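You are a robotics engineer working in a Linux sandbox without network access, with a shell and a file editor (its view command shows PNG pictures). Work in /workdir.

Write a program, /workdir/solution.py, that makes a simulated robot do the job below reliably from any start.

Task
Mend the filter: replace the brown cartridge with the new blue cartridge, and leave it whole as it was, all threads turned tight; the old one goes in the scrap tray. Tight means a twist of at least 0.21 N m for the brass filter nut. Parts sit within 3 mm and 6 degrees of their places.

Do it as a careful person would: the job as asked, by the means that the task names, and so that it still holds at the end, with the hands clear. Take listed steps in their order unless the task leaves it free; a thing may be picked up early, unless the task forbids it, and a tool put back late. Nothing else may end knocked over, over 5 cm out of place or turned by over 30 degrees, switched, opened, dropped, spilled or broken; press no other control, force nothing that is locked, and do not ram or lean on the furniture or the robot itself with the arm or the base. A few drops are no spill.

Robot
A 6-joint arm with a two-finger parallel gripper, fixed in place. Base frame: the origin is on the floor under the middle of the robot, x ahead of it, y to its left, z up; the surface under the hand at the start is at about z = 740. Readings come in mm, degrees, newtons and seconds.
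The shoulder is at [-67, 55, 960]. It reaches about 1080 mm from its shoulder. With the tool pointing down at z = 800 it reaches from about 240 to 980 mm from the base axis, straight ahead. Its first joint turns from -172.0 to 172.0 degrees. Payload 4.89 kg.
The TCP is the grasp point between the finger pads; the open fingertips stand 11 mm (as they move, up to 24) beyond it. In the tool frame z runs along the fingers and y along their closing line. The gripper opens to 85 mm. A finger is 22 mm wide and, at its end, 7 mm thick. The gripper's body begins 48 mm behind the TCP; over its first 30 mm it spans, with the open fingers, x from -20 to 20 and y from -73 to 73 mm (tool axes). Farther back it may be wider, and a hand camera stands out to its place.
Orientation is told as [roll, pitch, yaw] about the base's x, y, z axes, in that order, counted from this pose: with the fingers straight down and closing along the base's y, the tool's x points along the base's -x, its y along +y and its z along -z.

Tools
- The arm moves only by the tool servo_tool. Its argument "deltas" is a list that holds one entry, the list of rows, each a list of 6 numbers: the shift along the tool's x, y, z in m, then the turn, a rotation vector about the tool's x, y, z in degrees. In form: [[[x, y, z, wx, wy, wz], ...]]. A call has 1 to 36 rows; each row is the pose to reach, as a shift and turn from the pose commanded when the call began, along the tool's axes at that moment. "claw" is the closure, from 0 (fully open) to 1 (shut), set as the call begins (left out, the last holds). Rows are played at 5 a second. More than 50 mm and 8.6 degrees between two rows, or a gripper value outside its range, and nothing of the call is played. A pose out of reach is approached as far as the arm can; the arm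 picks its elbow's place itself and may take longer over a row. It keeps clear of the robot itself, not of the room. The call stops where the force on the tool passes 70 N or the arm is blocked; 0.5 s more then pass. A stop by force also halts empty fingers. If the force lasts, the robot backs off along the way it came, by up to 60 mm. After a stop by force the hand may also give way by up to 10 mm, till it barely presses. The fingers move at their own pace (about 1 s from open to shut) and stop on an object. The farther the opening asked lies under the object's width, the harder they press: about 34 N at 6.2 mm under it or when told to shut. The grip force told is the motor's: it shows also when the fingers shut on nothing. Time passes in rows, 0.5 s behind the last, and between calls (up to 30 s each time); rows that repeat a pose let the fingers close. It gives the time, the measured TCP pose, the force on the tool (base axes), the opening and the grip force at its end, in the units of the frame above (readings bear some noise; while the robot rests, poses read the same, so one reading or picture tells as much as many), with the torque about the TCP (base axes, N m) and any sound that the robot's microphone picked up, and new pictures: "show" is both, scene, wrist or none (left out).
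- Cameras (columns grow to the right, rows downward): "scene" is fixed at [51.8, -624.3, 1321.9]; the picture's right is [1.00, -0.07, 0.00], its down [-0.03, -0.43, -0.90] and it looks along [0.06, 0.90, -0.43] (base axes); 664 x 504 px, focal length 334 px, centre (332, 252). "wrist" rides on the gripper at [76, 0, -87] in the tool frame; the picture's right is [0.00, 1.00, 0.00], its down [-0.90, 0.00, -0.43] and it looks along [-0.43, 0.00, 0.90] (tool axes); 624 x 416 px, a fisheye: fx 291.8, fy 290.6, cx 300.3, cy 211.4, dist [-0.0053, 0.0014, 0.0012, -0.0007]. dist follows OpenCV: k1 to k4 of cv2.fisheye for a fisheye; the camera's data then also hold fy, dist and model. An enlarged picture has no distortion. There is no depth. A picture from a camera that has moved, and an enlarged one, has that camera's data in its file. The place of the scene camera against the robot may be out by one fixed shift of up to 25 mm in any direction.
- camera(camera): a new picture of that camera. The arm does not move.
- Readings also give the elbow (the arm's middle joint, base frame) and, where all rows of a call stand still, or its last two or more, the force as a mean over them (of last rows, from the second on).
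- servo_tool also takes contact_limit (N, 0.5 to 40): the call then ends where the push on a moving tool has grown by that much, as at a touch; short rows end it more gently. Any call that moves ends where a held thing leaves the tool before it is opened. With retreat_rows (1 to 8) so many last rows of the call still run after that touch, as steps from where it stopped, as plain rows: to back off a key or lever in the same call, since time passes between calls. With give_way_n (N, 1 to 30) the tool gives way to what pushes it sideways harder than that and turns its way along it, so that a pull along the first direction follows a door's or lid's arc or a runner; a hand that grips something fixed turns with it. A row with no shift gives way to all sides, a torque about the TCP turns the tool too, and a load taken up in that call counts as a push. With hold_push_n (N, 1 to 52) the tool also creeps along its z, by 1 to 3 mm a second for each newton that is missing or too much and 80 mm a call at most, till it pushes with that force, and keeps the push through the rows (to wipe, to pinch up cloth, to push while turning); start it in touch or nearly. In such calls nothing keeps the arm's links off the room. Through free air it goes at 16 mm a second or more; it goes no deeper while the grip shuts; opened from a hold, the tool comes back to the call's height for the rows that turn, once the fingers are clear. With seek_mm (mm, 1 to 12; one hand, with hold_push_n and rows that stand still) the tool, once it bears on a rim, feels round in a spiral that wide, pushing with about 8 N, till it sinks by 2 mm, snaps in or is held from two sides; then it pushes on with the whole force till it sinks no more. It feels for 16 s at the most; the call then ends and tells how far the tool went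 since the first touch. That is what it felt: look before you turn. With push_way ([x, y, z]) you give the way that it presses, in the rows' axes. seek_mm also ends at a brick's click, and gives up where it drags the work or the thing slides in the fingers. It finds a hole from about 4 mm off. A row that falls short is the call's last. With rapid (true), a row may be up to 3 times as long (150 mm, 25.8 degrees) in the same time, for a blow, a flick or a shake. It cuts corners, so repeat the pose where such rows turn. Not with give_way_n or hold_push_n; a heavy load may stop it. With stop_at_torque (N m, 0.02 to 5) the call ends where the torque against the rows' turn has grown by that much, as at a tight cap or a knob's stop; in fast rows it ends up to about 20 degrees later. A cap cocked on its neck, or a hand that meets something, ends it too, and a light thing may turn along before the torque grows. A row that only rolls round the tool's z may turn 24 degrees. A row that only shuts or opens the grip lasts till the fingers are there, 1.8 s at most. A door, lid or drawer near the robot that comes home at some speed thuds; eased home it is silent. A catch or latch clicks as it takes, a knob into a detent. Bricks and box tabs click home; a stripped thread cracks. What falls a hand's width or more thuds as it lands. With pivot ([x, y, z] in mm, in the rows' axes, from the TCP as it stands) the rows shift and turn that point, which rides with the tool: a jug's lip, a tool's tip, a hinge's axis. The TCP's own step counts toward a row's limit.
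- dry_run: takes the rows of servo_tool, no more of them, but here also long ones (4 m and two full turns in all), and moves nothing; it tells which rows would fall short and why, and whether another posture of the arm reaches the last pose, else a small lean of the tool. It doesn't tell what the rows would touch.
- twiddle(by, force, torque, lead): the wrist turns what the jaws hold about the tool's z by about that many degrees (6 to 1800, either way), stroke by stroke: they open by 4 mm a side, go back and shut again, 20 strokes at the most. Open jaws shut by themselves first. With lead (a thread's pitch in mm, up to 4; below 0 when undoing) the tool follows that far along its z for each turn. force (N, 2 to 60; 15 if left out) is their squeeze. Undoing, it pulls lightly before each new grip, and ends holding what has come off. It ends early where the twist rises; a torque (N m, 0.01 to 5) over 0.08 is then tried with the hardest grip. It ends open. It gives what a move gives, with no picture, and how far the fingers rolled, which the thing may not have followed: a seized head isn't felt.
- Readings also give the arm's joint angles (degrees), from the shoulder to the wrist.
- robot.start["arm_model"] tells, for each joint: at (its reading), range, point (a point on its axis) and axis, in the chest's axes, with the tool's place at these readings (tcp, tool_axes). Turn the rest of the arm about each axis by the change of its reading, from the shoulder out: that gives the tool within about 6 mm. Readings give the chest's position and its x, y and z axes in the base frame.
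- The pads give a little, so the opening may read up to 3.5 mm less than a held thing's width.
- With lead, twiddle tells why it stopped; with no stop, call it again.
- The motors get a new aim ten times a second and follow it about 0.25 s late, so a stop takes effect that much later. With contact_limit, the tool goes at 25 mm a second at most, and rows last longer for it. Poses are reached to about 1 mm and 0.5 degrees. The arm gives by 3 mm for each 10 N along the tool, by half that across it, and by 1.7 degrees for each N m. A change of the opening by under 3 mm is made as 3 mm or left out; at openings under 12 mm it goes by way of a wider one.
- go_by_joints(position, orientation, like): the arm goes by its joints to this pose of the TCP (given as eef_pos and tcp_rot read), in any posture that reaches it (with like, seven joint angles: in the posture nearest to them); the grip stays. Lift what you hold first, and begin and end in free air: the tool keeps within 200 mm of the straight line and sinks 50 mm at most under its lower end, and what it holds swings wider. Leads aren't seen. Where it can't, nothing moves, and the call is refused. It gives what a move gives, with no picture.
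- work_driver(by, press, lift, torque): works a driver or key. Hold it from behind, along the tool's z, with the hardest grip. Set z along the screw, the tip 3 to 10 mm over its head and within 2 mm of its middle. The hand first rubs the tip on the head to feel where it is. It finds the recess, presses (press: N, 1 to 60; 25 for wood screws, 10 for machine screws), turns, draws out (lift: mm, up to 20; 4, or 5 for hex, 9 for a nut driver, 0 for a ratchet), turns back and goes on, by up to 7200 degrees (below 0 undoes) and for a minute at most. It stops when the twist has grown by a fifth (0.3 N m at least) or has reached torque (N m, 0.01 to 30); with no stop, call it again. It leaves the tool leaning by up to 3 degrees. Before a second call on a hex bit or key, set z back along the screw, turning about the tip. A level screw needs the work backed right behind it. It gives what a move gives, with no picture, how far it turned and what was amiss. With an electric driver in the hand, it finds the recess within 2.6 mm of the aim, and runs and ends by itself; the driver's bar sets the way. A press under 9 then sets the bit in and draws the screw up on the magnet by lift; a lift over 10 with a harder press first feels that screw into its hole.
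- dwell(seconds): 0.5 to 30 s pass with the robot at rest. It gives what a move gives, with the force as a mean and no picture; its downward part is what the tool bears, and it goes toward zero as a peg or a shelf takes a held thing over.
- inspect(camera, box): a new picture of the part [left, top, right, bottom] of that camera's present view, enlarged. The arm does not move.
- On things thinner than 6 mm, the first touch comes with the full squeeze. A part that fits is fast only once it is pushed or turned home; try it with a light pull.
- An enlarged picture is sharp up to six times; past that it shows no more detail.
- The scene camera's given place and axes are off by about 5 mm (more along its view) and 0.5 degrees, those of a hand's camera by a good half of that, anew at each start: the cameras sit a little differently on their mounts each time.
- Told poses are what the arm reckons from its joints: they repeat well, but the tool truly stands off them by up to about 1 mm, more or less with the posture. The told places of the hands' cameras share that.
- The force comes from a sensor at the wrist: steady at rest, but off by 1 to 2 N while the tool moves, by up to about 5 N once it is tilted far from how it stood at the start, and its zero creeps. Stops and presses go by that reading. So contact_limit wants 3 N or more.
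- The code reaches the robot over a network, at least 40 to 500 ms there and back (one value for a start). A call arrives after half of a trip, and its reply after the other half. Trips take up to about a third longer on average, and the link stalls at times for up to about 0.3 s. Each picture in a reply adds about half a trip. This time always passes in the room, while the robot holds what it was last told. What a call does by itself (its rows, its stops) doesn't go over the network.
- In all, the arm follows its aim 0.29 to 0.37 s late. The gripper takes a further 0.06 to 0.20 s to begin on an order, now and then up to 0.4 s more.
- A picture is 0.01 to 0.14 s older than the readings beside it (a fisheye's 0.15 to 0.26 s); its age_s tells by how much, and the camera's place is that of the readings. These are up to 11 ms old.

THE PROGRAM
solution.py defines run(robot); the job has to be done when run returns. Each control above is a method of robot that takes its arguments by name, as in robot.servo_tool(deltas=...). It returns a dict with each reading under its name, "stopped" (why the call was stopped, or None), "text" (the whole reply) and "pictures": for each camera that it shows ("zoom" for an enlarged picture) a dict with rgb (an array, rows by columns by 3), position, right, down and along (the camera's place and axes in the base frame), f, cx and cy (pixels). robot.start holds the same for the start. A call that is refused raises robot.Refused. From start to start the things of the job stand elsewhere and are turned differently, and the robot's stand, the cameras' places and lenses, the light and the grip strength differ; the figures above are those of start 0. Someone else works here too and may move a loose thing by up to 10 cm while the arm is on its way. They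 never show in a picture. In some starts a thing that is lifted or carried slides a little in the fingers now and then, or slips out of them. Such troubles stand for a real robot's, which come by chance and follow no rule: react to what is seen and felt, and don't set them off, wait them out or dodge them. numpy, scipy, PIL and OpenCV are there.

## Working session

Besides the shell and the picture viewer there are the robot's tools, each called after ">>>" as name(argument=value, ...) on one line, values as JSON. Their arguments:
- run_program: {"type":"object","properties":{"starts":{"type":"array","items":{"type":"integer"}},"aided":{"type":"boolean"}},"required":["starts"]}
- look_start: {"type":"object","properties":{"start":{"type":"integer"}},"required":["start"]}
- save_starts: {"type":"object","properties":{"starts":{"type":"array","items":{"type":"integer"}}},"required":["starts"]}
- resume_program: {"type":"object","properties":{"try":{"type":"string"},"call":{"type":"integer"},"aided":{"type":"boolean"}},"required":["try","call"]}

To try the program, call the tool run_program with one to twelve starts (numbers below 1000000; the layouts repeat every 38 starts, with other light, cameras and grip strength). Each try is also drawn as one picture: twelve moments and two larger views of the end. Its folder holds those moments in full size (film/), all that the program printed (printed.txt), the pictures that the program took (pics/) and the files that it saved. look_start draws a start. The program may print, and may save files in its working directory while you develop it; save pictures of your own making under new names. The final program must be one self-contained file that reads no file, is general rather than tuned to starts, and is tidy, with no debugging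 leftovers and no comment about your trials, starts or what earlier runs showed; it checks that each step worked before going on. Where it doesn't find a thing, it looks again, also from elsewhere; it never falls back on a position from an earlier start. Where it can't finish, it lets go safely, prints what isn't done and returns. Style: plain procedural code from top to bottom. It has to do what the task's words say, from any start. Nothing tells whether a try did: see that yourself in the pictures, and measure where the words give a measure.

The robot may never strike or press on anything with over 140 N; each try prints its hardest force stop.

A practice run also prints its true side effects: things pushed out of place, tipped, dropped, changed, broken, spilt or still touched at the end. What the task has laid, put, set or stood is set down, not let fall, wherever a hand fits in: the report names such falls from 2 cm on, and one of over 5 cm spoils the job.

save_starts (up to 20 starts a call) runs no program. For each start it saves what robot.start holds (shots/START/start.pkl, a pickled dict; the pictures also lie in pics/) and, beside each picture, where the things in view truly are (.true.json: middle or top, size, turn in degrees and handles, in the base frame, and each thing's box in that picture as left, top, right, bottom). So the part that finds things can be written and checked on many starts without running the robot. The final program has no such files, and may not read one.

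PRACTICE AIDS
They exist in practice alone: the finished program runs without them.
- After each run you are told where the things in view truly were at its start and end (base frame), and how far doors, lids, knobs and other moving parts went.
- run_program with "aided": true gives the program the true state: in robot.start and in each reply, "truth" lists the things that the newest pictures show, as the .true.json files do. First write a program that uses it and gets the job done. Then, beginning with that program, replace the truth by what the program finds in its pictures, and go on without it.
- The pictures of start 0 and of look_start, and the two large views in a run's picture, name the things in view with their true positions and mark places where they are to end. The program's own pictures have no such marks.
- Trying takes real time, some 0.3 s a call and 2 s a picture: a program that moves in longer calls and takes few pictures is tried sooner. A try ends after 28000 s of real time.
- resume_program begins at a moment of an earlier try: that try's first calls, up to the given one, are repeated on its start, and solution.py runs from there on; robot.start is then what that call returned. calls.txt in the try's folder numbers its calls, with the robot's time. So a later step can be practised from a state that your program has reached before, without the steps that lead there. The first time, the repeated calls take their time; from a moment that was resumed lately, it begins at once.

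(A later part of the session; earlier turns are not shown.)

```bash
cd /workdir && sed -n 1,480p dev/core.py
```

```text
"""Replace the cartridge of a water filter.

The filter is a stack on a fixed rod: cartridge, strainer disc, bowl, nut. The stack is taken
off and parked on the table, the old cartridge goes into the scrap tray, and the stack is built
up again on the new one. Lengths are in mm, angles in degrees, places in the base frame; a
part's place is the middle of its top face.
"""
from collections import namedtuple
from functools import partial
from itertools import product
from types import SimpleNamespace

import cv2
import numpy as np
from scipy.optimize import least_squares
from scipy.spatial.transform import Rotation

UP = np.array([0.0, 0.0, 1.0])
FINGERS_DOWN = np.diag([-1.0, 1.0, -1.0])
TABLE_Z = 740.0            # about; felt exactly before the work begins
REACH = 1050.0             # from the arm's first joint, with the hand leaning out
FULL_OPENING = 85.0
TIP_LENGTH = 23.1          # fingertips beyond the TCP, 40 mm open
TRAVEL_HEIGHT = 200.0      # TCP over the table: the empty hand clears everything
HOVER = 45.0               # TCP over its grasp while a part is looked at
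ROD_HEIGHT = 158.0
LOOSE_NUT_HEIGHT = 163.0   # top of the nut where it rests on the start of the thread
PITCH = 1.25
STROKE = 320.0
TIGHT = 0.21               # N m, as asked
TORQUE_AIM = 0.31          # N m, leaves room for the sensor's noise
TIPPING_LEAN = -60         # a fallen part is taken at this lean and put down at 90 more

# An edge is an arc round a part's axis: radius, depth under the top, middle and half span of
# the arc (0 faces the camera), rounding of the corner.
# A look is a patch of one colour: colour, radii, heights over the table, middle, half span.
NUT_EDGES = [(4.3, 0, 0, 174, 0), (15.15, 0.2, 180, 75, 0), (15.85, 9.1, 0, 60, 0)]
CAP_EDGES = [(27.45, 1.6, 180, 95, 1.5), (28.05, 4.3, 0, 65, 1)]
DISC_EDGES = [(4.6, 0, 0, 174, 0), (21, 1, 180, 95, 1), (22.05, 0.45, 0, 70, 0), (21.05, 15.3, 0, 70, 1)]
CARTRIDGE_EDGES = [(4.6, 0, 0, 174, 0), (19.95, 1.25, 180, 95, 1), (21, 9, 0, 60, 0),
                   (19.9, 66.75, 0, 60, 0), (20.1, 74, 0, 60, 1)]
FILTER_LOOKS = [("brass", (7, 11), (155,), 0, 150), ("brown", (20,), (62, 75, 88), 0, 25),
                ("grey", (34,), (8, 18, 28), 0, 60), ("grey", (39,), (4,), 0, 90),
                ("wood", (125, 150), (0,), 0, 100)]
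TRAY_LOOKS = [("red", (25, 40, 52), (4,), 0, 170), ("wood", (115, 130), (0,), 0, 170)]

# seat: height of the top when mounted; bore: depth under the top at which the rod enters;
# grasp: TCP over the top; leans: forward tilts of the hand, which gain reach, and their costs;
# body: cylinders as (radius, from depth, to depth); flank: the looks of a fallen part.
Part = namedtuple("Part", "width height seat bore grasp opening leans edges looks body flank")
NUT, BOWL, DISC, OLD, NEW = "nut", "bowl", "strainer disc", "brown cartridge", "blue cartridge"
FLAT_LEANS, TALL_LEANS = {0: 0, 20: 1000}, {15: 3, 25: 5}
CARTRIDGE_BODY = [(21, 0.5, 9), (20, 9, 66), (21, 66, 74.5)]
CARTRIDGE_CAPS = [("white", (21,), (4.5,), 0, 45), ("white", (21,), (70.5,), 0, 45)]
PARTS = {
    NUT: Part(30, 14.6, 155.6, 14.6, 11.3, 52, FLAT_LEANS, NUT_EDGES,
              [("brass", (8, 12), (14.6,), 0, 150), ("bare", (22, 27), (14.6,), 180, 90),
               ("bare", (26, 32), (0,), 0, 70)],
              [(16, 0.4, 9.6), (8, 9.6, 14.6)],
              [("brass", (15,), (7, 12), 0, 60)]),
    BOWL: Part(58, 105, 141, 5, -9, 85, TALL_LEANS, [(4.6, 0, 0, 174, 0)] + CAP_EDGES,
               [("grey", (10, 17, 24), (105,), 0, 150), ("wood", (36, 43), (105,), 180, 100),
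                ("wood", (36, 43), (105,), 0, 80)],
               [(29, 0.5, 5), (28.6, 5, 105)],
               [("smoky", (28,), (6, 25, 45, 65), 0, 50), ("grey", (8, 20), (101,), 0, 150)]),
    DISC: Part(44, 16, 135, 16, 8.5, 66, FLAT_LEANS, DISC_EDGES,
               [("brass", (11, 15, 19.5), (16,), 0, 150), ("bare", (29, 34), (16,), 180, 90),
                ("bare", (32, 38), (0,), 0, 70)],
               [(22, 0.3, 15.7)],
               [("brass", (22,), (3, 8, 13), 0, 60)]),
    OLD: Part(42, 75, 119, 75, -1, 66, TALL_LEANS, CARTRIDGE_EDGES,
              [("white", (9, 15), (75,), 0, 150), ("brown", (20,), (20, 35, 50), 0, 35),
               ("bare", (40, 50), (0,), 0, 70)],
              CARTRIDGE_BODY, [("brown", (20,), (18, 37, 57), 0, 45)] + CARTRIDGE_CAPS),
    NEW: Part(42, 75, 119, 75, -1, 66, TALL_LEANS, CARTRIDGE_EDGES,
              [("blue", (20,), (20, 35, 50), 0, 35), ("white", (9, 15), (75,), 0, 150),
               ("bare", (40, 50), (0,), 0, 70)],
              CARTRIDGE_BODY, [("blue", (20,), (18, 37, 57), 0, 45)] + CARTRIDGE_CAPS),
}
UPTURNED = {
    NUT: PARTS[NUT]._replace(edges=[(5.3, 0, 0, 174, 0), (15.15, 5.2, 180, 75, 0), (15.5, 14.5, 0, 60, 0)]),
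    BOWL: PARTS[BOWL]._replace(
        edges=[(4.6, 103, 0, 174, 0), (28.5, 101, 180, 80, 0), (28.6, 104.5, 0, 60, 0)],
        looks=[("grey", (10, 17, 23), (5,), 0, 170)] + [("wood", (40, 48), (0,), side, 25) for side in (-90, 0, 90)]),
}


class Mishap(Exception):
    """A step went wrong in a way that may be mended by trying it again."""


class Stuck(Exception):
    """The job cannot be finished."""


# ---------------------------------------------------------------- geometry

def unit(v):
    return v / np.linalg.norm(v, axis=-1, keepdims=True)


def turn(degrees):
    return Rotation.from_rotvec(degrees, degrees=True).as_matrix()


def ramp(x, zero, one):
    return np.clip((x - zero) / (one - zero), 0, 1)


def apart(a, b):
    """Level distance."""
    return np.linalg.norm((a - b)[..., :2], axis=-1)


def at_height(place, z):
    return np.array([place[0], place[1], z])


def ahead(heading):
    return turn(heading * UP)[:, 0]


def wrapped(angle):
    return (angle + 180) % 360 - 180


def heading_of(direction):
    return np.degrees(np.arctan2(direction[1], direction[0]))


def hand_heading(axes):
    return heading_of(axes[:, 1]) - 90


def hand_axes(heading, lean):
    """Tool axes with the fingers leaning toward the heading and the camera behind them."""
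    return turn(heading * UP) @ turn([0, -lean, 0]) @ FINGERS_DOWN


def arm_heading(job, place):
    """Direction of the arm's plane when the hand is over a place."""
    out = max(apart(place, job.first_joint), 2 * job.arm_offset)
    return heading_of(place - job.first_joint) - np.degrees(np.arcsin(job.arm_offset / out))


def circle(middle, radius):
    return middle + radius * np.array([ahead(heading) for heading in range(0, 360, 10)])


def table_grid(job, middle, reach, step):
    x, y = np.meshgrid(*[np.arange(-reach, reach + 0.1, step)] * 2)
    return np.stack([middle[0] + x, middle[1] + y, np.full(x.shape, job.table)], -1)


# ---------------------------------------------------------------- pictures

def camera_pose(picture, mount):
    """Place and axes (as rows) of a camera that sits off its told pose by `mount`."""
    axes = Rotation.from_matrix([picture["right"], picture["down"], picture["along"]]).as_matrix()
    return np.array(picture["position"]) + mount[:3] @ axes, turn(mount[3:]).T @ axes


def colour_maps(rgb):
    """How much each pixel looks like each material, from 0 to 1."""
    log = np.log(cv2.GaussianBlur(rgb.astype(np.float32), (0, 0), 0.7) + 4)
    red, yellow, light = log[..., 0] - log[..., 1], log[..., 1] - log[..., 2], np.exp(log.max(2))
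    warm = red + yellow
    lit = ramp(light, 30, 45)
    neutral = ramp(abs(warm - 0.05), 0.45, 0.3)
    maps = {
        "wood": ramp(warm, 0.38, 0.5) * ramp(red, 0.1, 0.17) * ramp(red, 0.62, 0.5) * ramp(yellow, 0.9, 0.72) * lit,
        "brass": ramp(yellow, 0.7, 0.95) * ramp(red, 0.75, 0.6) * lit,
        "brown": ramp(warm, 0.45, 0.7) * ramp(red, 0.2, 0.35) * lit,
        "red": ramp(red, 0.55, 0.75) * ramp(yellow, 0.65, 0.5) * lit,
        "blue": ramp(warm, -0.02, -0.27) * ramp(yellow, -0.08, -0.2) * lit,
        "grey": neutral * ramp(light, 150, 115) * lit,
        "white": neutral * ramp(light, 90, 125),
    }
    paler = np.percentile(np.append(warm[maps["wood"] > 0.5], 0.7), 55) - warm
    maps["smoky"] = ramp(paler, 0.07, 0.15) * ramp(paler, 0.45, 0.35) * lit
    maps["bare"] = np.clip(maps["wood"] - maps["smoky"] + maps["red"], 0.35, 1)
    return maps


def make_view(picture, mount=np.zeros(6)):
    eye, axes = camera_pose(picture, mount)
    smooth = cv2.GaussianBlur(picture["rgb"].astype(np.float32), (0, 0), 1.0)
    return {**picture, **colour_maps(picture["rgb"]), "eye": eye, "axes": axes, "smooth": smooth}


def project(view, points):
    q = (points - view["eye"]) @ view["axes"].T
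    if view.get("model") == "fisheye":
        off = np.maximum(np.hypot(q[..., 0], q[..., 1]), 1e-9)
        angle = np.arctan2(off, q[..., 2])
        scale = angle * np.polyval([*view["dist"][::-1], 1.0], angle ** 2) / off
    else:
        scale = 1 / np.maximum(q[..., 2], 1e-3)
    return np.stack([view["cx"] + view["f"] * q[..., 0] * scale,
                     view["cy"] + view.get("fy", view["f"]) * q[..., 1] * scale], -1)


def sample(view, layer, points):
    """Values of one of the view's layers where the points appear; 0 outside the picture."""
    image = view[layer]
    pixels = np.clip(project(view, points) - 0.5, -10, 5000).astype(np.float32).reshape(-1, 2)
    padded = np.pad(pixels, ((0, -len(pixels) % 1000), (0, 0))).reshape(-1, 1000, 2)
    values = cv2.remap(image, padded, None, cv2.INTER_LINEAR).reshape(-1, *image.shape[2:])
    return values[:len(pixels)].reshape(points.shape[:-1] + image.shape[2:])


def facing(view, points, axis):
    """Two directions square to an axis: toward the camera, and sideways."""
    toward = view["eye"] - points
    toward = unit(toward - axis * (toward @ axis)[..., None] + 1e-6)
    return toward, np.cross(axis, toward)


def likeness(view, looks, feet, axis=UP):
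    """How well a thing with its foot at each of these places would match the picture's colours."""
    toward, side = facing(view, feet, axis)
    score = np.ones(len(feet))
    for colour, radii, heights, middle, half in looks:
        left = np.flatnonzero(score > 0.005)
        if len(left) == 0:
            break
        angles = np.radians(middle + half * np.linspace(-1, 1, 7))
        r, h, a = (g.reshape(1, -1, 1) for g in np.meshgrid(radii, heights, angles))
        points = feet[left, None] + r * (np.cos(a) * toward[left, None] + np.sin(a) * side[left, None]) + h * axis
        score[left] *= sample(view, colour, points).mean(1)
    return score


def peaks(spots, score, spacing):
    """The three best spots that lie apart, each with its score."""
    found = []
    for _ in range(3):
        best = np.argmax(score)
        found.append((spots[best], score[best]))
        score = np.where(apart(spots, spots[best]) < spacing, 0, score)
    return found


def standing_spots(job, view, looks, middle, reach):
    """The spots on the table where a standing thing would match best."""
    grid = table_grid(job, middle, reach, 3 if reach < 400 else 5)
    score = likeness(view, looks, grid.reshape(-1, 3)).reshape(grid.shape[:2]) * (apart(grid, job.first_joint) < REACH)
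    return peaks(grid.reshape(-1, 3), cv2.GaussianBlur(score, (0, 0), 0.8).ravel(), 45)


def best_spot(job, view, looks, middle, reach):
    return standing_spots(job, view, looks, middle, reach)[0]


def rest_height(part, axis):
    """Height of a part's middle over its lowest point."""
    return abs(axis[2]) * part.height / 2 + np.hypot(axis[0], axis[1]) * part.width / 2


def flank_likeness(view, part, middles, axis):
    """How well a part lying along `axis` with its middle at each place would match."""
    sides = [("bare", (part.width / 2 + 8,), np.linspace(0, part.height, 4), side, 8) for side in (90, -90)]
    return likeness(view, part.flank + sides, middles - part.height / 2 * axis, axis)


def lying_spots(job, view, part, middle, reach):
    """The places where the middle of a lying part would match best."""
    grid = table_grid(job, middle, reach, 4).reshape(-1, 3) + part.width / 2 * UP
    colour = part.flank[0][0]
    grid = grid[apart(grid, job.first_joint) < REACH]
    grid = grid[sample(view, colour, grid + 4 * UP) + sample(view, colour, grid + 14 * UP) > 0.4]
    if len(grid) == 0:
        return []
    score = np.max([flank_likeness(view, part, grid, ahead(heading)) for heading in range(0, 360, 12)], axis=0)
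    return peaks(grid, score, (part.width + part.height) / 2)


def outline(view, edges, top, axis):
    """Points on a standing part's edges, with the directions across and along the edges."""
    toward, side = facing(view, top, axis)
    arcs = []
    for radius, depth, middle, half, rounding in edges:
        angle = np.radians(middle + half * np.linspace(-1, 1, 28))[:, None]
        out = np.cos(angle) * toward + np.sin(angle) * side
        point = top - depth * axis + radius * out
        along = np.cross(axis, out)
        across = unit(np.cross(along, point - view["eye"]))
        across *= np.sign(np.sum(across * out, 1))[:, None]
        arcs.append((point + rounding * across, across, along))
    return [np.vstack(column) for column in zip(*arcs)]


def body_outline(view, body, top, axis):
    """As outline, for a part in any attitude: the rims and flanks of its cylinders."""
    toward, side = facing(view, top, axis)
    angle = np.radians(np.arange(7.5, 360, 15))[:, None]
    rim = np.cos(angle) * toward + np.sin(angle) * side
    points, along = [], []
    for radius, upper, lower in body:
        for depth in (upper, lower):
            points.append(top - depth * axis + radius * rim)
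            along.append(np.cross(axis, rim))
        graze = min(radius / ((view["eye"] - top) @ toward), 1)
        depths = np.arange(upper + 1.5, lower, 2 + (lower - upper) / 25)[:, None]
        for sign in (1, -1):
            points.append(top - depths * axis + radius * (graze * toward + sign * np.sqrt(1 - graze ** 2) * side))
            along.append(axis + 0 * depths)
    points, along = np.vstack(points), np.vstack(along)
    rays = points[:, None] + unit(view["eye"] - points)[:, None] * np.array([1.5, 3, 6, 12, 24])[:, None] - top
    depth, off = -rays @ axis, np.linalg.norm(np.cross(rays, axis), axis=2)
    hidden = np.any([(off < radius - 0.3) & (depth > upper) & (depth < lower) for radius, upper, lower in body], (0, 2))
    points, along = points[~hidden], along[~hidden]
    return points, unit(np.cross(along, points - view["eye"])), along


def edge_offsets(view, points, across, along, reach):
    """For each point: how far across the strongest colour step lies, and whether it is clear."""
    steps = np.arange(-reach - 0.15, reach + 0.16, 0.05)
    lines = points[:, None] + steps[:, None] * across[:, None]
    colour = sum(sample(view, "smooth", lines + s * along[:, None]) for s in (-0.3, 0, 0.3)) / 3
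    change = np.linalg.norm(colour[:, 6:] - colour[:, :-6], axis=2) / (colour.mean((1, 2))[:, None] + 20)
    steps = steps[3:-3]
    best = np.argmax(change * np.exp(-(steps / reach) ** 2), 1)
    return steps[best], change[np.arange(len(best)), best] > 0.04


def best_overlay(view, trace, poses, shifts, slack):
    """Of these poses (top, axis), each shifted in all these ways, the one whose outline by
    `trace` runs along the strongest colour steps."""
    scored = []
    for top, axis in poses:
        points, across, _ = (a[::2] for a in trace(top, axis))
        outer, inner = (sample(view, "smooth", points + shifts[:, None] + s * across) for s in (slack, -slack))
        contrast = np.linalg.norm(outer - inner, axis=2) / ((outer + inner).mean(2) / 2 + 20)
        score = np.minimum(contrast * (np.minimum(outer, inner).max(2) > 0), 0.3).mean(1)
        scored.append((score.max(), top + shifts[np.argmax(score)], axis))
    return max(scored, key=lambda entry: entry[0])[1:]


def snap_to_edges(view, trace, top, axis, hinges, scale=1.0):
    """Refine a pose, whose axis may swing about the hinges, till its outline lies on the picture's
    edges. Gives top, axis and the share of the outline that was found."""
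    for reach in scale * np.array([1.5, 1.2, 0.9, 0.7, 0.6, 0.6]):
        points, across, along = trace(top, axis)
        offset, clear = edge_offsets(view, points, across, along, reach)
        swept = [np.radians(np.sum(np.cross(hinge, points - top) * across, 1)) for hinge in hinges]
        slopes = np.column_stack([across, *swept])
        weighted = slopes.T * clear / (1 + (3 * offset / reach) ** 2)
        step = np.linalg.solve(weighted @ slopes + 0.003 * scale ** 4 * np.eye(len(weighted)), weighted @ offset)
        top = top + step[:3]
        for hinge, angle in zip(hinges, step[3:]):
            axis = turn(angle * hinge) @ axis
    return top, axis, np.mean(clear & (abs(offset) < 0.3 * scale))


def fit_part(view, edges, top, axis, shifts, hinge=None, swing=0):
    """Fit the edges of a nearly upright part to a close-up. The top is sought among the shifts;
    with a hinge, the axis may also swing about that direction."""
    trace = partial(outline, view, edges)
    hinges = [] if hinge is None else [hinge]
    axes = [turn(angle * hinge) @ axis for angle in np.arange(-swing, swing + 0.1, 1.5)] if hinges else [axis]
    top, axis = best_overlay(view, trace, [(top, swung) for swung in axes], shifts, 0.7)
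    return snap_to_edges(view, trace, top, axis, hinges)


def fit_fallen(view, part, poses, shifts):
    """Fit a part that is not upright, starting from the best of these poses and shifts."""
    trace = partial(body_outline, view, part.body)
    top, axis = best_overlay(view, trace, poses, shifts, 1.6)
    top, axis, _ = snap_to_edges(view, trace, top, axis, [UP], 2.5)
    return snap_to_edges(view, trace, top, axis, [UP, unit(np.cross(UP, axis))], 2.0)


def shift_grid(*ranges):
    """All sums of 1 mm steps along directions, each given as (direction, from, to)."""
    shifts = np.zeros((1, 3))
    for direction, low, high in ranges:
        shifts = (shifts[:, None] + np.arange(low, high + 0.1)[:, None] * np.array(direction)).reshape(-1, 3)
    return shifts


def level_shifts(reach, low=0, high=0):
    return shift_grid(([1, 0, 0], -reach, reach), ([0, 1, 0], -reach, reach), (UP, low, high))


def look(job):
    return make_view(job.robot.camera(camera="wrist")["pictures"]["wrist"], job.mount)


def close_up(job, top, radius, height):
    """An enlarged wrist picture of an upright cylinder."""
    position, axes = pose(job)
    lens = {**job.lens, "eye": position + axes @ job.lens_place, "axes": job.lens_axes @ axes.T}
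    rim = circle(top, radius)
    pixels = project(lens, np.vstack([rim, rim - height * UP]))
    size = np.array(lens["rgb"].shape[1::-1])
    half = min(np.ptp(pixels, axis=0).max() / 2, size.min() / 2 - 1)
    middle = np.clip((pixels.min(0) + pixels.max(0)) / 2, half, size - half)
    box = [int(v) for v in (*(middle - half), *(middle + half))]
    return make_view(job.robot.inspect(camera="wrist", box=box)["pictures"]["zoom"], job.mount)


def see_standing(job, part, top, reach, low=0, high=0, enough=0.66):
    """Where a part near `top` stands, or None if it is not there."""
    view = close_up(job, top + high * UP, part.width / 2 + reach + 6, part.edges[-1][1] + high - low + 4)
    seen, _, found = fit_part(view, part.edges, top, UP, level_shifts(reach, low, high))
    own_colours = [patch for patch in part.looks if patch[0] not in ("wood", "bare", "white")]
    colour = likeness(view, own_colours, (seen - part.height * UP)[None])[0]
    return seen if found > enough and colour > np.interp(found, (0.8, 0.95), (0.3, 0.1)) else None


def see_lying(job, name, middle):
    """Middle and axis of a part that lies near `middle`, or None if it is not there."""
    part = PARTS[name]
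    size = np.hypot(part.width, part.height) / 2
    view = close_up(job, middle + 0.6 * size * UP, size + 15, 1.2 * size)
    slopes = (0, 0.15, -0.15, 0.3, -0.3, 0.45, -0.45) if part.height > part.width else (0,)
    headings = np.arange(0, 360, min(300 / part.height, 8))
    axes = [unit(ahead(heading) + slope * UP) for heading in headings for slope in slopes]
    middles = [at_height(middle, job.table + rest_height(part, axis)) for axis in axes]
    score = np.array([flank_likeness(view, part, m + 4 * level_shifts(1), a).max() for m, a in zip(middles, axes)])
    poses = [(middles[k] + part.height / 2 * axes[k], axes[k]) for k in np.flatnonzero(score >= 0.3 * score.max())]
    top, axis, found = fit_fallen(view, part, poses, 2 * level_shifts(6))
    if name == NUT:
        other_face = top - part.body[0][2] * axis
        fits = [(top, axis, found), fit_fallen(view, part, [(other_face, -axis)], level_shifts(3))]
        top, axis, found = max(fits, key=lambda fit: fit[2] - abs(fit[0][2] - middle[2]) / 80)
    seen = top - part.height / 2 * axis
    too_high = seen[2] - job.table - rest_height(part, axis)
    colour = flank_likeness(view, part, seen[None], axis)[0]
    if found < 0.62 or too_high < -12 or colour < np.interp(found, (0.6, 0.85), (0.15, 0.02)):
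        return None
    if name != BOWL and axis @ ahead(arm_heading(job, seen)) < 0 and abs(axis[2]) < 0.5:
        axis = -axis  # the ends look alike from the side: take the far one for the top
    if abs(axis[2]) < 0.1 and too_high < 5:
        ray = view["eye"] - seen
        return seen - ray * too_high / ray[2], ahead(heading_of(axis))
    return seen, axis


def see_cocked(job, name):
    """Middle and axis of a part that hangs askew on the rod's tip, or None if it is not there."""
    part = PARTS[name]
    tip = job.rod + ROD_HEIGHT * UP
    view = close_up(job, tip + part.bore * UP, part.width / 2 + 20, part.height + 15)
    axes = [turn(tilt * ahead(heading)) @ UP for tilt in range(6, 60, 8) for heading in range(0, 360, 15)]
    poses = [(tip + (part.bore - 3) * axis, axis) for axis in axes]
    top, axis, found = fit_fallen(view, part, poses, 1.5 * level_shifts(2, -2, 2))
    colour = likeness(view, part.looks[:1], (top - part.height * axis)[None], axis)[0]
    if found < 0.58 or colour < 0.5 or np.linalg.norm(top - part.bore * axis - tip) > 12:
        return None
    return top - part.height / 2 * axis, axis


def see_perched(job):
    """Middle and axis of the nut where it rests on the bowl's cap beside the rod, or None."""
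    part, cap = PARTS[NUT], job.places[BOWL]
    view = close_up(job, cap + part.width * UP, 48, part.width)
    spots = [spot for spot in circle(cap, 21)[::2] if sample(view, "brass", circle(spot + 11 * UP, 5)).mean() > 0.3]
    if not spots:
        return None
    axes = [turn([tilt, 0, 0]) @ UP for tilt in (1, 179)] + [ahead(heading) for heading in range(0, 360, 10)]
    poses = [(spot + rest_height(part, axis) * UP + part.height / 2 * axis, axis) for spot in spots for axis in axes]
    top, axis, found = fit_fallen(view, part, poses, 1.5 * level_shifts(5))
    middle = top - part.height / 2 * axis
    if found < 0.62 or abs(middle[2] - cap[2] - rest_height(part, axis)) > 6:
        return None
    return at_height(middle, cap[2] + rest_height(part, axis)), axis


def shows_underside(job, top):
    """Whether a standing part is upside down: only undersides have a chamfer round the bore."""
    view = close_up(job, top, 22, 0)
    inner, outer = (sample(view, "smooth", circle(top, radius)).mean(1) + 5 for radius in (5.3, 6.4))
    return np.mean(abs(np.log(inner / outer))) > 0.06


# ---------------------------------------------------------------- moves

def pose(job):
```

```bash
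cd /workdir && sed -n 480,920p dev/core.py
```

```text
def pose(job):
    tilt = Rotation.from_euler("xyz", job.reading["tcp_rot"], degrees=True).as_matrix()
    return np.array(job.reading["eef_pos"], float), tilt @ FINGERS_DOWN


def held_top(job):
    position, axes = pose(job)
    return position + axes @ job.grip_top


def play(job, rows, **options):
    """Play rows and tell whether they were stopped. Notices a part that left the fingers."""
    job.reading = job.robot.servo_tool(deltas=[[[float(v) for v in row] for row in rows]], **options)
    name = job.held
    if name and job.reading["finger_gap"] < PARTS[name].width - 5:
        job.places[name] = resting_place(job, name, held_top(job))
        job.held = None
        raise Mishap(f"the {name} slipped out of the fingers")
    return bool(job.reading["stopped"])


def row_to(job, position, axes):
    here, now = pose(job)
    return np.r_[now.T @ (position - here) / 1000, Rotation.from_matrix(now.T @ axes).as_rotvec(degrees=True)]


def shortfall(job, rows):
    """Why the arm would fall short on these rows; empty if it would not."""
    reply = job.robot.dry_run(deltas=[[[float(v) for v in row] for row in rows]])
    return reply["text"] if "would fall short" in reply else ""


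def move(job, position, axes=None, step=40.0, **options):
    """Go straight to a pose; tells whether something stopped the move."""
    axes = pose(job)[1] if axes is None else axes
    for _ in range(12):
        row = row_to(job, position, axes)
        length, angle = 1000 * np.linalg.norm(row[:3]), np.linalg.norm(row[3:])
        count = int(np.ceil(max(1, length / step, angle / 8)))
        rows = [row * k / count for k in range(1, min(count, 35) + 1)]
        # A stretched elbow only leaves the hand short; at any other limit the arm may swing round.
        why = shortfall(job, rows) if length > 50 or angle > 8 else ""
        if why and ("robot's body" in why or "joint 3 at its end" not in why):
            raise Mishap("the arm would be in its own way")
        stopped = play(job, rows + rows[-1:], **options)
        if stopped or count <= 35:
            break
    return stopped


def settle(job, position, axes):
    """Go to a pose in free air as exactly as the arm can."""
    for _ in range(4):
        if move(job, position, axes, step=20):
            raise Mishap("the hand was stopped on its way")
        miss = row_to(job, position, axes)
        if 1000 * np.linalg.norm(miss[:3]) < 0.65 and np.linalg.norm(miss[3:]) < 0.4:
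            break


def feel_to(job, z, step=2.5, force=6):
    """Go straight up or down to a TCP height; tells whether a touch ended the move."""
    return move(job, at_height(pose(job)[0], z), step=step, contact_limit=force)


def roll(job, by, advance=0.0, step=20.0, **options):
    """Turn about the fingers' axis (positive tightens) while advancing along it."""
    count = int(np.ceil(max(1, abs(by) / step)))
    rows = [np.array([0, 0, advance / 1000, 0, 0, by]) * k / count for k in range(1, count + 1)]
    return play(job, rows + rows[-1:], **options)


def wrist_angle(job):
    return job.reading["joint angles"][-1]


def set_opening(job, opening):
    play(job, [np.zeros(6)] * 2, claw=float(np.clip(1 - opening / FULL_OPENING, 0, 1)))


def safe_height(job):
    """TCP height at which the hand and what it holds pass over the rod."""
    hang = np.linalg.norm(job.grip_top - PARTS[job.held].height * job.grip_axis) if job.held else 0
    return job.table + max(TRAVEL_HEIGHT, ROD_HEIGHT + 20 + hang)


def obstacle_height(job, start, end):
    """Height of the tallest obstacle that the way between two places comes near."""
    near = apart(job.obstacles[:, None, :3], np.linspace(start, end, 20)).min(1) < 70
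    return job.obstacles[near, 2].max(initial=job.table)


def unwinding(job, position, axes):
    """Hand axes to pass through if the short way to a pose would turn the wrist past its stop."""
    wrist = wrapped(arm_heading(job, position) - hand_heading(axes))
    return [hand_axes(arm_heading(job, pose(job)[0]), 0)] * int(abs(wrist - wrist_angle(job)) > 140)


def travel(job, position, axes, **options):
    """Rise to a safe height, then go over to a position at or above that height."""
    here = pose(job)[0]
    safe = safe_height(job) + max(obstacle_height(job, here, position) - job.table - ROD_HEIGHT, 0)
    if here[2] < safe - 5 and apart(here, position) > 20:
        move(job, at_height(here, safe), step=20)
    for between in unwinding(job, position, axes):
        move(job, pose(job)[0], between)
    if move(job, at_height(position, max(position[2], safe)), axes, step=20 if job.held else 30, **options):
        raise Mishap("the hand was stopped on its way")


def in_reach(job, poses):
    """Whether the arm can go through these poses."""
    poses = [(pose(job)[0], between) for between in unwinding(job, *poses[0])] + poses
    return not shortfall(job, [row_to(job, *stop) for stop in poses])


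def easiest(job, options, failure):
    """Of options given as (cost, poses), the poses of the cheapest that the arm can reach."""
    for _, poses in sorted(options, key=lambda option: option[0]):
        if in_reach(job, poses):
            return poses
    raise Stuck(failure)


# ---------------------------------------------------------------- finding things

def lookout(job, place, back, height, lean, swing=0):
    """Take a wrist picture from above and `back` mm short of a place, or as near to that as can be."""
    heading, out = arm_heading(job, place) + swing, apart(place, job.first_joint)
    wanted = at_height(place - np.clip(back, out - 860, out - 350) * ahead(heading), job.table + height)
    outward, axes = ahead(arm_heading(job, wanted)), hand_axes(heading, lean)
    for shift in (0, 50, -50, 100, -100, 200, -200):
        position = wanted + shift * outward - min(abs(shift) / 2, height - TRAVEL_HEIGHT) * UP
        if in_reach(job, [(position, axes)]):
            travel(job, position, axes)
            break
    return look(job)


def find_filter(job):
    """Find the filter and return a picture of the table round it."""
    start = [make_view(job.robot.start["pictures"][camera]) for camera in ("wrist", "scene")]
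    home = pose(job)[0]
    for swing in (None, 0, 60, -60):
        if swing is not None:
            travel(job, home, hand_axes(arm_heading(job, home) + swing, 15))
            start = [look(job), make_view(job.robot.camera(camera="scene")["pictures"]["scene"])]
        for looks, enough in ((FILTER_LOOKS, 0.04), (PARTS[NEW].looks, 0.4), (TRAY_LOOKS, 0.5)):
            hints = [best_spot(job, view, looks, np.zeros(3), 1100) for view in start]
            spot, score = max(hints, key=lambda hint: hint[1])
            for _ in range(2 if score > enough else 0):
                view = lookout(job, spot, 180, 380, 0, (swing or 0) / 2)
                hint, (spot, score) = spot, best_spot(job, view, FILTER_LOOKS, spot, 450)
                if score < 0.1:
                    break
                if apart(spot, hint) < 90:
                    job.rod = spot
                    return view
    raise Stuck("the filter was not found")


def map_table(job, view):
    """Note the bare spots of the table, and the instruction board as an obstacle."""
    step = 5
    grid = table_grid(job, job.rod, 450, step)
    bare = cv2.blur(sample(view, "wood", grid), (3, 3)) > 0.5
    room = step * cv2.distanceTransform(np.pad(bare, 1).astype(np.uint8), cv2.DIST_L2, 5)[1:-1, 1:-1]
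    job.bare_spots, job.bare_room = grid[room > 45], room[room > 45]
    paper = (sample(view, "white", grid) > 0.5) & (apart(grid, job.rod) > 60)
    paper = cv2.morphologyEx(paper.astype(np.uint8), cv2.MORPH_OPEN, np.ones((3, 3)))
    board = np.zeros_like(paper)
    for contour in cv2.findContours(paper, cv2.RETR_EXTERNAL, cv2.CHAIN_APPROX_SIMPLE)[0]:
        hull = cv2.convexHull(contour)
        if cv2.contourArea(hull) * step ** 2 > 80 ** 2 and np.ptp(hull[:, 0], axis=0).max() * step > 100:
            patch = cv2.fillConvexPoly(np.zeros_like(paper), hull, 1)
            if apart(grid[patch > 0].mean(0), job.rod) < 420:
                board |= patch
    rise = np.minimum(2.7 * step * cv2.distanceTransform(board, cv2.DIST_L2, 5), 270)
    job.obstacles = np.c_[grid[board > 0][:, :2], job.table + rise[board > 0], np.full(board.sum(), step)]


def survey(job):
    """Find the filter, the new cartridge, the tray and the room round them."""
    view = find_filter(job)
    job.heading = arm_heading(job, job.rod)
    map_table(job, view)
    for back, swing in ((None, 0), (280, 0), (200, 50), (200, -50), (60, 0)):
        if back is not None:
            view = lookout(job, job.rod, back, 380, 15, swing)
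        spot, score = best_spot(job, view, PARTS[NEW].looks, job.rod, 500)
        if score > 0.3:
            job.places[NEW] = spot + PARTS[NEW].height * UP
        spot, score = best_spot(job, view, TRAY_LOOKS, job.rod, 600)
        if score > 0.4:
            job.tray = spot
        if NEW in job.places and job.tray is not None:
            return
    raise Stuck("the blue cartridge or the scrap tray was not found")


def fit_mount(job, sightings, nut, z_doubt):
    """Solve for the wrist camera's true seat and the nut's place from several sightings."""
    def misfit(x):
        terms = [x[:3] / 3, x[3:6] / 0.4, [(x[8] - nut[2]) / z_doubt]]
        for view, seen in sightings:
            eye, axes = camera_pose(view, x[:6])
            ray = view["axes"] @ (seen - view["eye"])
            miss = axes @ (x[6:] - eye) - ray
            depth = miss @ unit(ray)
            terms += [(miss - depth * unit(ray)) / 0.15, [depth / 0.8]]
        return np.concatenate(terms)

    x = least_squares(misfit, np.r_[job.mount, nut], loss="soft_l1").x
    job.mount = x[:6]
    return x[6:]


def measure_filter(job):
    """Look at the nut from several sides and touch the bowl's cap: this gives the rod's place,
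    the table's height and the way the wrist camera sits on its mount."""
    drop = PARTS[NUT].seat - PARTS[BOWL].seat
    edges = NUT_EDGES + [(radius, depth + drop, *arc) for radius, depth, *arc in CAP_EDGES]
    nut = job.rod + PARTS[NUT].seat * UP
    sightings = []
    for swing, lean, back, above in ((0, 15, 50, 130), (0, 0, 0, 46), (115, 0, 0, 46), (0, 15, -10, 50),
                                     (-115, 0, 0, 46), (-50, 15, 40, 90), (50, 15, 40, 90)):
        if len(sightings) == 5:
            break
        heading = job.heading + swing
        travel(job, nut + above * UP - back * ahead(heading), hand_axes(heading, lean))
        reach = 8 if sightings else 16
        view = close_up(job, nut, 34 + reach, 20)
        seen, _, found = fit_part(view, edges, nut, UP, level_shifts(reach, -3, 3))
        if found > 0.55:
            sightings.append((view, seen))
            nut = fit_mount(job, sightings, at_height(seen, nut[2]), 1.0)
    if len(sightings) < 4:
        raise Stuck("the filter's nut could not be measured")

    cap = nut[2] - drop
    set_opening(job, 40)
    travel(job, nut, hand_axes(job.heading, 0))
    settle(job, at_height(nut, cap + TIP_LENGTH + 20), hand_axes(job.heading, 0))
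    feel_to(job, cap + TIP_LENGTH + 6)
    touched = feel_to(job, cap + TIP_LENGTH - 8, step=1, force=3)
    felt = pose(job)[0][2] - TIP_LENGTH
    if not touched or abs(felt - cap) > 7:
        raise Stuck("the bowl's cap is not where it was seen")
    job.table = felt - PARTS[BOWL].seat
    job.rod = at_height(fit_mount(job, sightings, at_height(nut, felt + drop), 0.05), job.table)
    for name in (NUT, BOWL, DISC, OLD):
        job.places[name] = job.rod + PARTS[name].seat * UP
    move(job, job.places[NUT] + HOVER * UP, step=20)


def on_rod(job, name):
    return apart(job.places[name], job.rod) < 12


def beside_rod(job, place):
    return 12 <= apart(place, job.rod) < 35


def resting_place(job, name, above):
    """Where a part comes to stand if it sinks straight down."""
    if apart(above, job.rod) < 12:
        return job.rod + (LOOSE_NUT_HEIGHT if name == NUT else PARTS[name].seat) * UP
    return at_height(above, job.table + PARTS[name].height)


def note_moved_parts(job, view, busy):
    """Follow the parts that this picture shows standing on the table, except the one in work."""
    for name, place in job.places.items():
        if name not in (busy, OLD) and not on_rod(job, name):
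            spot, score = best_spot(job, view, PARTS[name].looks, place, 110)
            if score > 0.7:
                job.places[name] = spot + PARTS[name].height * UP


def free_spots(job):
    """Bare spots on the robot's side of the filter, well away from all things; the best first."""
    things = [job.rod, job.tray] + [place for name, place in job.places.items() if name != job.held]
    spacing = np.min([apart(job.bare_spots, thing) for thing in things], axis=0)
    out = apart(job.bare_spots, job.first_joint)
    beyond = np.maximum(out - apart(job.rod, job.first_joint) + 50, 0) + np.maximum(420 - out, 0)
    crowding = np.maximum(170 - spacing, 0) + np.maximum(90 - job.bare_room, 0)
    cost = apart(job.bare_spots, job.rod) + 10 * (beyond + crowding)
    return [at_height(spot, job.table) for spot, _ in peaks(job.bare_spots, 1 / cost, 90)]


def find_tray(job):
    """The middle of the tray's floor, seen from above it."""
    for back, height, swing in ((30, 250, 0), (30, 250, 0), (120, 330, 0), (120, 330, 50), (120, 330, -50),
                                (30, 250, 0)):
        view = lookout(job, job.tray, back, height, upright_lean(job), swing)
        grid = table_grid(job, job.tray, 260, 2)
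        red = (sample(view, "red", grid + 15 * UP) > 0.5).astype(np.uint8)
        contours = cv2.findContours(red, cv2.RETR_EXTERNAL, cv2.CHAIN_APPROX_SIMPLE)[0]
        if not contours:
            continue
        (column, row), sides, _ = cv2.minAreaRect(max(contours, key=cv2.contourArea))
        sides = 2 * np.sort(sides)
        if sides[0] > 40:
            before, job.tray = job.tray, grid[int(row), int(column)]
            if np.all(abs(sides - [120, 150]) < 18) and apart(before, job.tray) < 60:
                return job.tray + 4 * UP
    raise Stuck("the scrap tray was not found")


# ---------------------------------------------------------------- taking a part

def crowding(job, name, position, axes):
    """How far the open hand and the wrist at this pose would come too close to other things."""
    half = PARTS[name].opening / 2
    balls = [(0, 0, -245, 60), (0, 0, -195, 48), (0, 0, -140, 48), (0, 0, -75, 36), (82, 0, -100, 34)]
    for side in (1, -1):
        balls += [(0, side * (half + 6), 8, 13), (0, side * (half + 16), -25, 18), (0, side * 52, -60, 24)]
    balls = np.array(balls, float)
    balls[:, :3] = position + balls[:, :3] @ axes.T
    left = ahead(arm_heading(job, balls[0, :3]) + 90)
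    joint = balls[0, :3] + 100 * unit(np.cross(left, axes[:, 2]))
    balls = np.vstack([balls, [*joint, 60], [*(joint - 125 * left), 60]])
    posts = [(*job.rod[:2], job.table + ROD_HEIGHT, 5), (*job.rod[:2], job.table + 45, 35)]
    posts += [(*place, PARTS[other].width / 2) for other, place in job.places.items() if other != name]
    posts = np.vstack([posts, job.obstacles])
    gaps = np.maximum(apart(balls[:, None], posts) - posts[:, 3], balls[:, 2:3] - posts[:, 2]).min(1)
    return np.maximum(15 + balls[:, 3] - gaps, 0).sum()


def note_obstacle(job):
    """Remember the places of the fingertips, which have met something."""
    position, axes = pose(job)
    tips = [position + axes @ [0, side * (job.reading["finger_gap"] / 2 + 4), TIP_LENGTH] for side in (1, -1)]
    job.obstacles = np.vstack([job.obstacles, np.c_[tips, [3, 3]]])


def choose_grasp(job, name):
    """Hand axes that reach a standing part, can lift it, and keep best clear of its neighbours."""
    part = PARTS[name]
    grasp = job.places[name] + part.grasp * UP
    lifted = at_height(grasp, job.table + ROD_HEIGHT + 20 + part.height + part.grasp)
    options = []
    for swing in [0] if on_rod(job, name) else range(-120, 121, 15):
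        for lean, lean_cost in part.leans.items():
            axes = hand_axes(arm_heading(job, grasp) + swing, lean)
            cost = crowding(job, name, grasp, axes) + abs(swing) / 20 + lean_cost
            options.append((cost, [(grasp, axes), (lifted + 8 * UP * (lean < max(part.leans)), axes)]))
            options.append((cost + 100, [(grasp, axes), (grasp + 60 * UP, axes)]))
    return easiest(job, options, f"the {name} is out of reach")[0][1]


def hover_over(job, name):
    """Bring the open hand over the part's last known place; tells whether it stands there."""
    part = PARTS[name]
    job.grasp_axes = choose_grasp(job, name)
    hover = job.places[name] + (part.grasp + HOVER) * UP
    travel(job, hover, job.grasp_axes, claw=1 - part.opening / FULL_OPENING)
    if pose(job)[0][2] > hover[2] + 5 and move(job, hover, job.grasp_axes, step=5, contact_limit=6):
        return False
    for search in ((3, -10, 16), (9, 0, 42)) if on_rod(job, name) else ((12, -1, 8),):
        seen = see_standing(job, part, job.places[name], *search)
        if seen is not None:
            job.places[name] = seen
            return True
    return False


def guesses(job, view, name, middle, reach):
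    """Where the part may be by this picture, and whether standing; the likeliest first."""
    part = PARTS[name]
    found = [(3.5 * score, spot, True) for spot, score in standing_spots(job, view, part.looks, middle, reach)]
    found += [(score, spot, False) for spot, score in lying_spots(job, view, part, middle, reach)]
    if name == BOWL:
        found += [(score, spot, True) for spot, score in standing_spots(job, view, UPTURNED[BOWL].looks, middle, reach)]
    taken = np.array([place for other, place in job.places.items() if other != name])
    return [(spot, standing) for score, spot, standing in sorted(found, key=lambda guess: -guess[0])
            if score > 0.35 and apart(taken, spot).min() > 25 and obstacle_height(job, spot, spot) < job.table + 220]


def check_guess(job, name, spot, standing, swing=0):
    """Go and see whether the part is at a spot; gives its middle and axis, or None."""
    part = PARTS[name]
    if not standing:
        lookout(job, spot, -10, 200, 0, swing)
        return see_lying(job, name, spot)
    job.places[name] = resting_place(job, name, spot)
    seen = hover_over(job, name)
    top = job.places[name]
    if seen and (name in (OLD, BOWL) or on_rod(job, name) or not shows_underside(job, top)):
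        return top - part.height / 2 * UP, UP
    if on_rod(job, name):
        return see_cocked(job, name) or (see_perched(job) if name == NUT else None)
    if name in UPTURNED:
        top = see_standing(job, UPTURNED[name], top, 18, -1, 6, enough=0.85 if name == NUT else 0.66)
        seen = top is not None and abs(top[2] - job.table - part.height) < 12
    return (top - part.height / 2 * UP, -UP) if seen else None


def search(job, name):
    """Look for a loose part, from ever more sides; gives its middle and axis."""
    last = job.places[name]
    found = check_guess(job, name, job.rod, True) if apart(last, job.rod) < 40 else None
    if found:
        return found
    left = ahead(arm_heading(job, last) + 90)
    tried = []
    for place, back, height, swing, reach in (
            (last, 30, 230, 0, 130), (last, 70, 330, 0, 300), (last, 130, 330, 50, 300), (last, 130, 330, -50, 300),
            (job.rod, -40, 300, 0, 200), (last + 300 * left, 100, 380, 0, 390), (last - 300 * left, 100, 380, 0, 390),
            (last, 300, 380, 0, 500), (last, 0, 330, 90, 300), (last, 0, 330, -90, 300)):
        view = lookout(job, place, back, height, 15, swing)
        note_moved_parts(job, view, name)
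        for spot, standing in guesses(job, view, name, place, reach):
            if sum(apart(spot, other) < 20 and standing == stood for other, stood in tried) < 3:
                try:
                    found = check_guess(job, name, spot, standing, swing)
                except Stuck:
                    found = None
                if found:
                    return found
                tried.append((spot, standing))
    raise Stuck(f"the {name} was not found within reach")


def locate(job, name):
    """Find a part, stand it up if it has fallen over, and leave the hand hovering over it."""
    for _ in range(8):
        middle, axis = search(job, name)
        job.places[name] = middle + rest_height(PARTS[name], axis) * UP
        if axis[2] > 0.99 and not beside_rod(job, middle):
            return
        print(f"The {name} has fallen over.")
        take_fallen(job, name, middle, axis)
        put_fallen(job)
    raise Stuck(f"the {name} could not be stood up")


def close_on(job, name, top, axis=UP):
    """Shut the fingers on a part whose pose is known."""
    part = PARTS[name]
    set_opening(job, part.width - 12)
```

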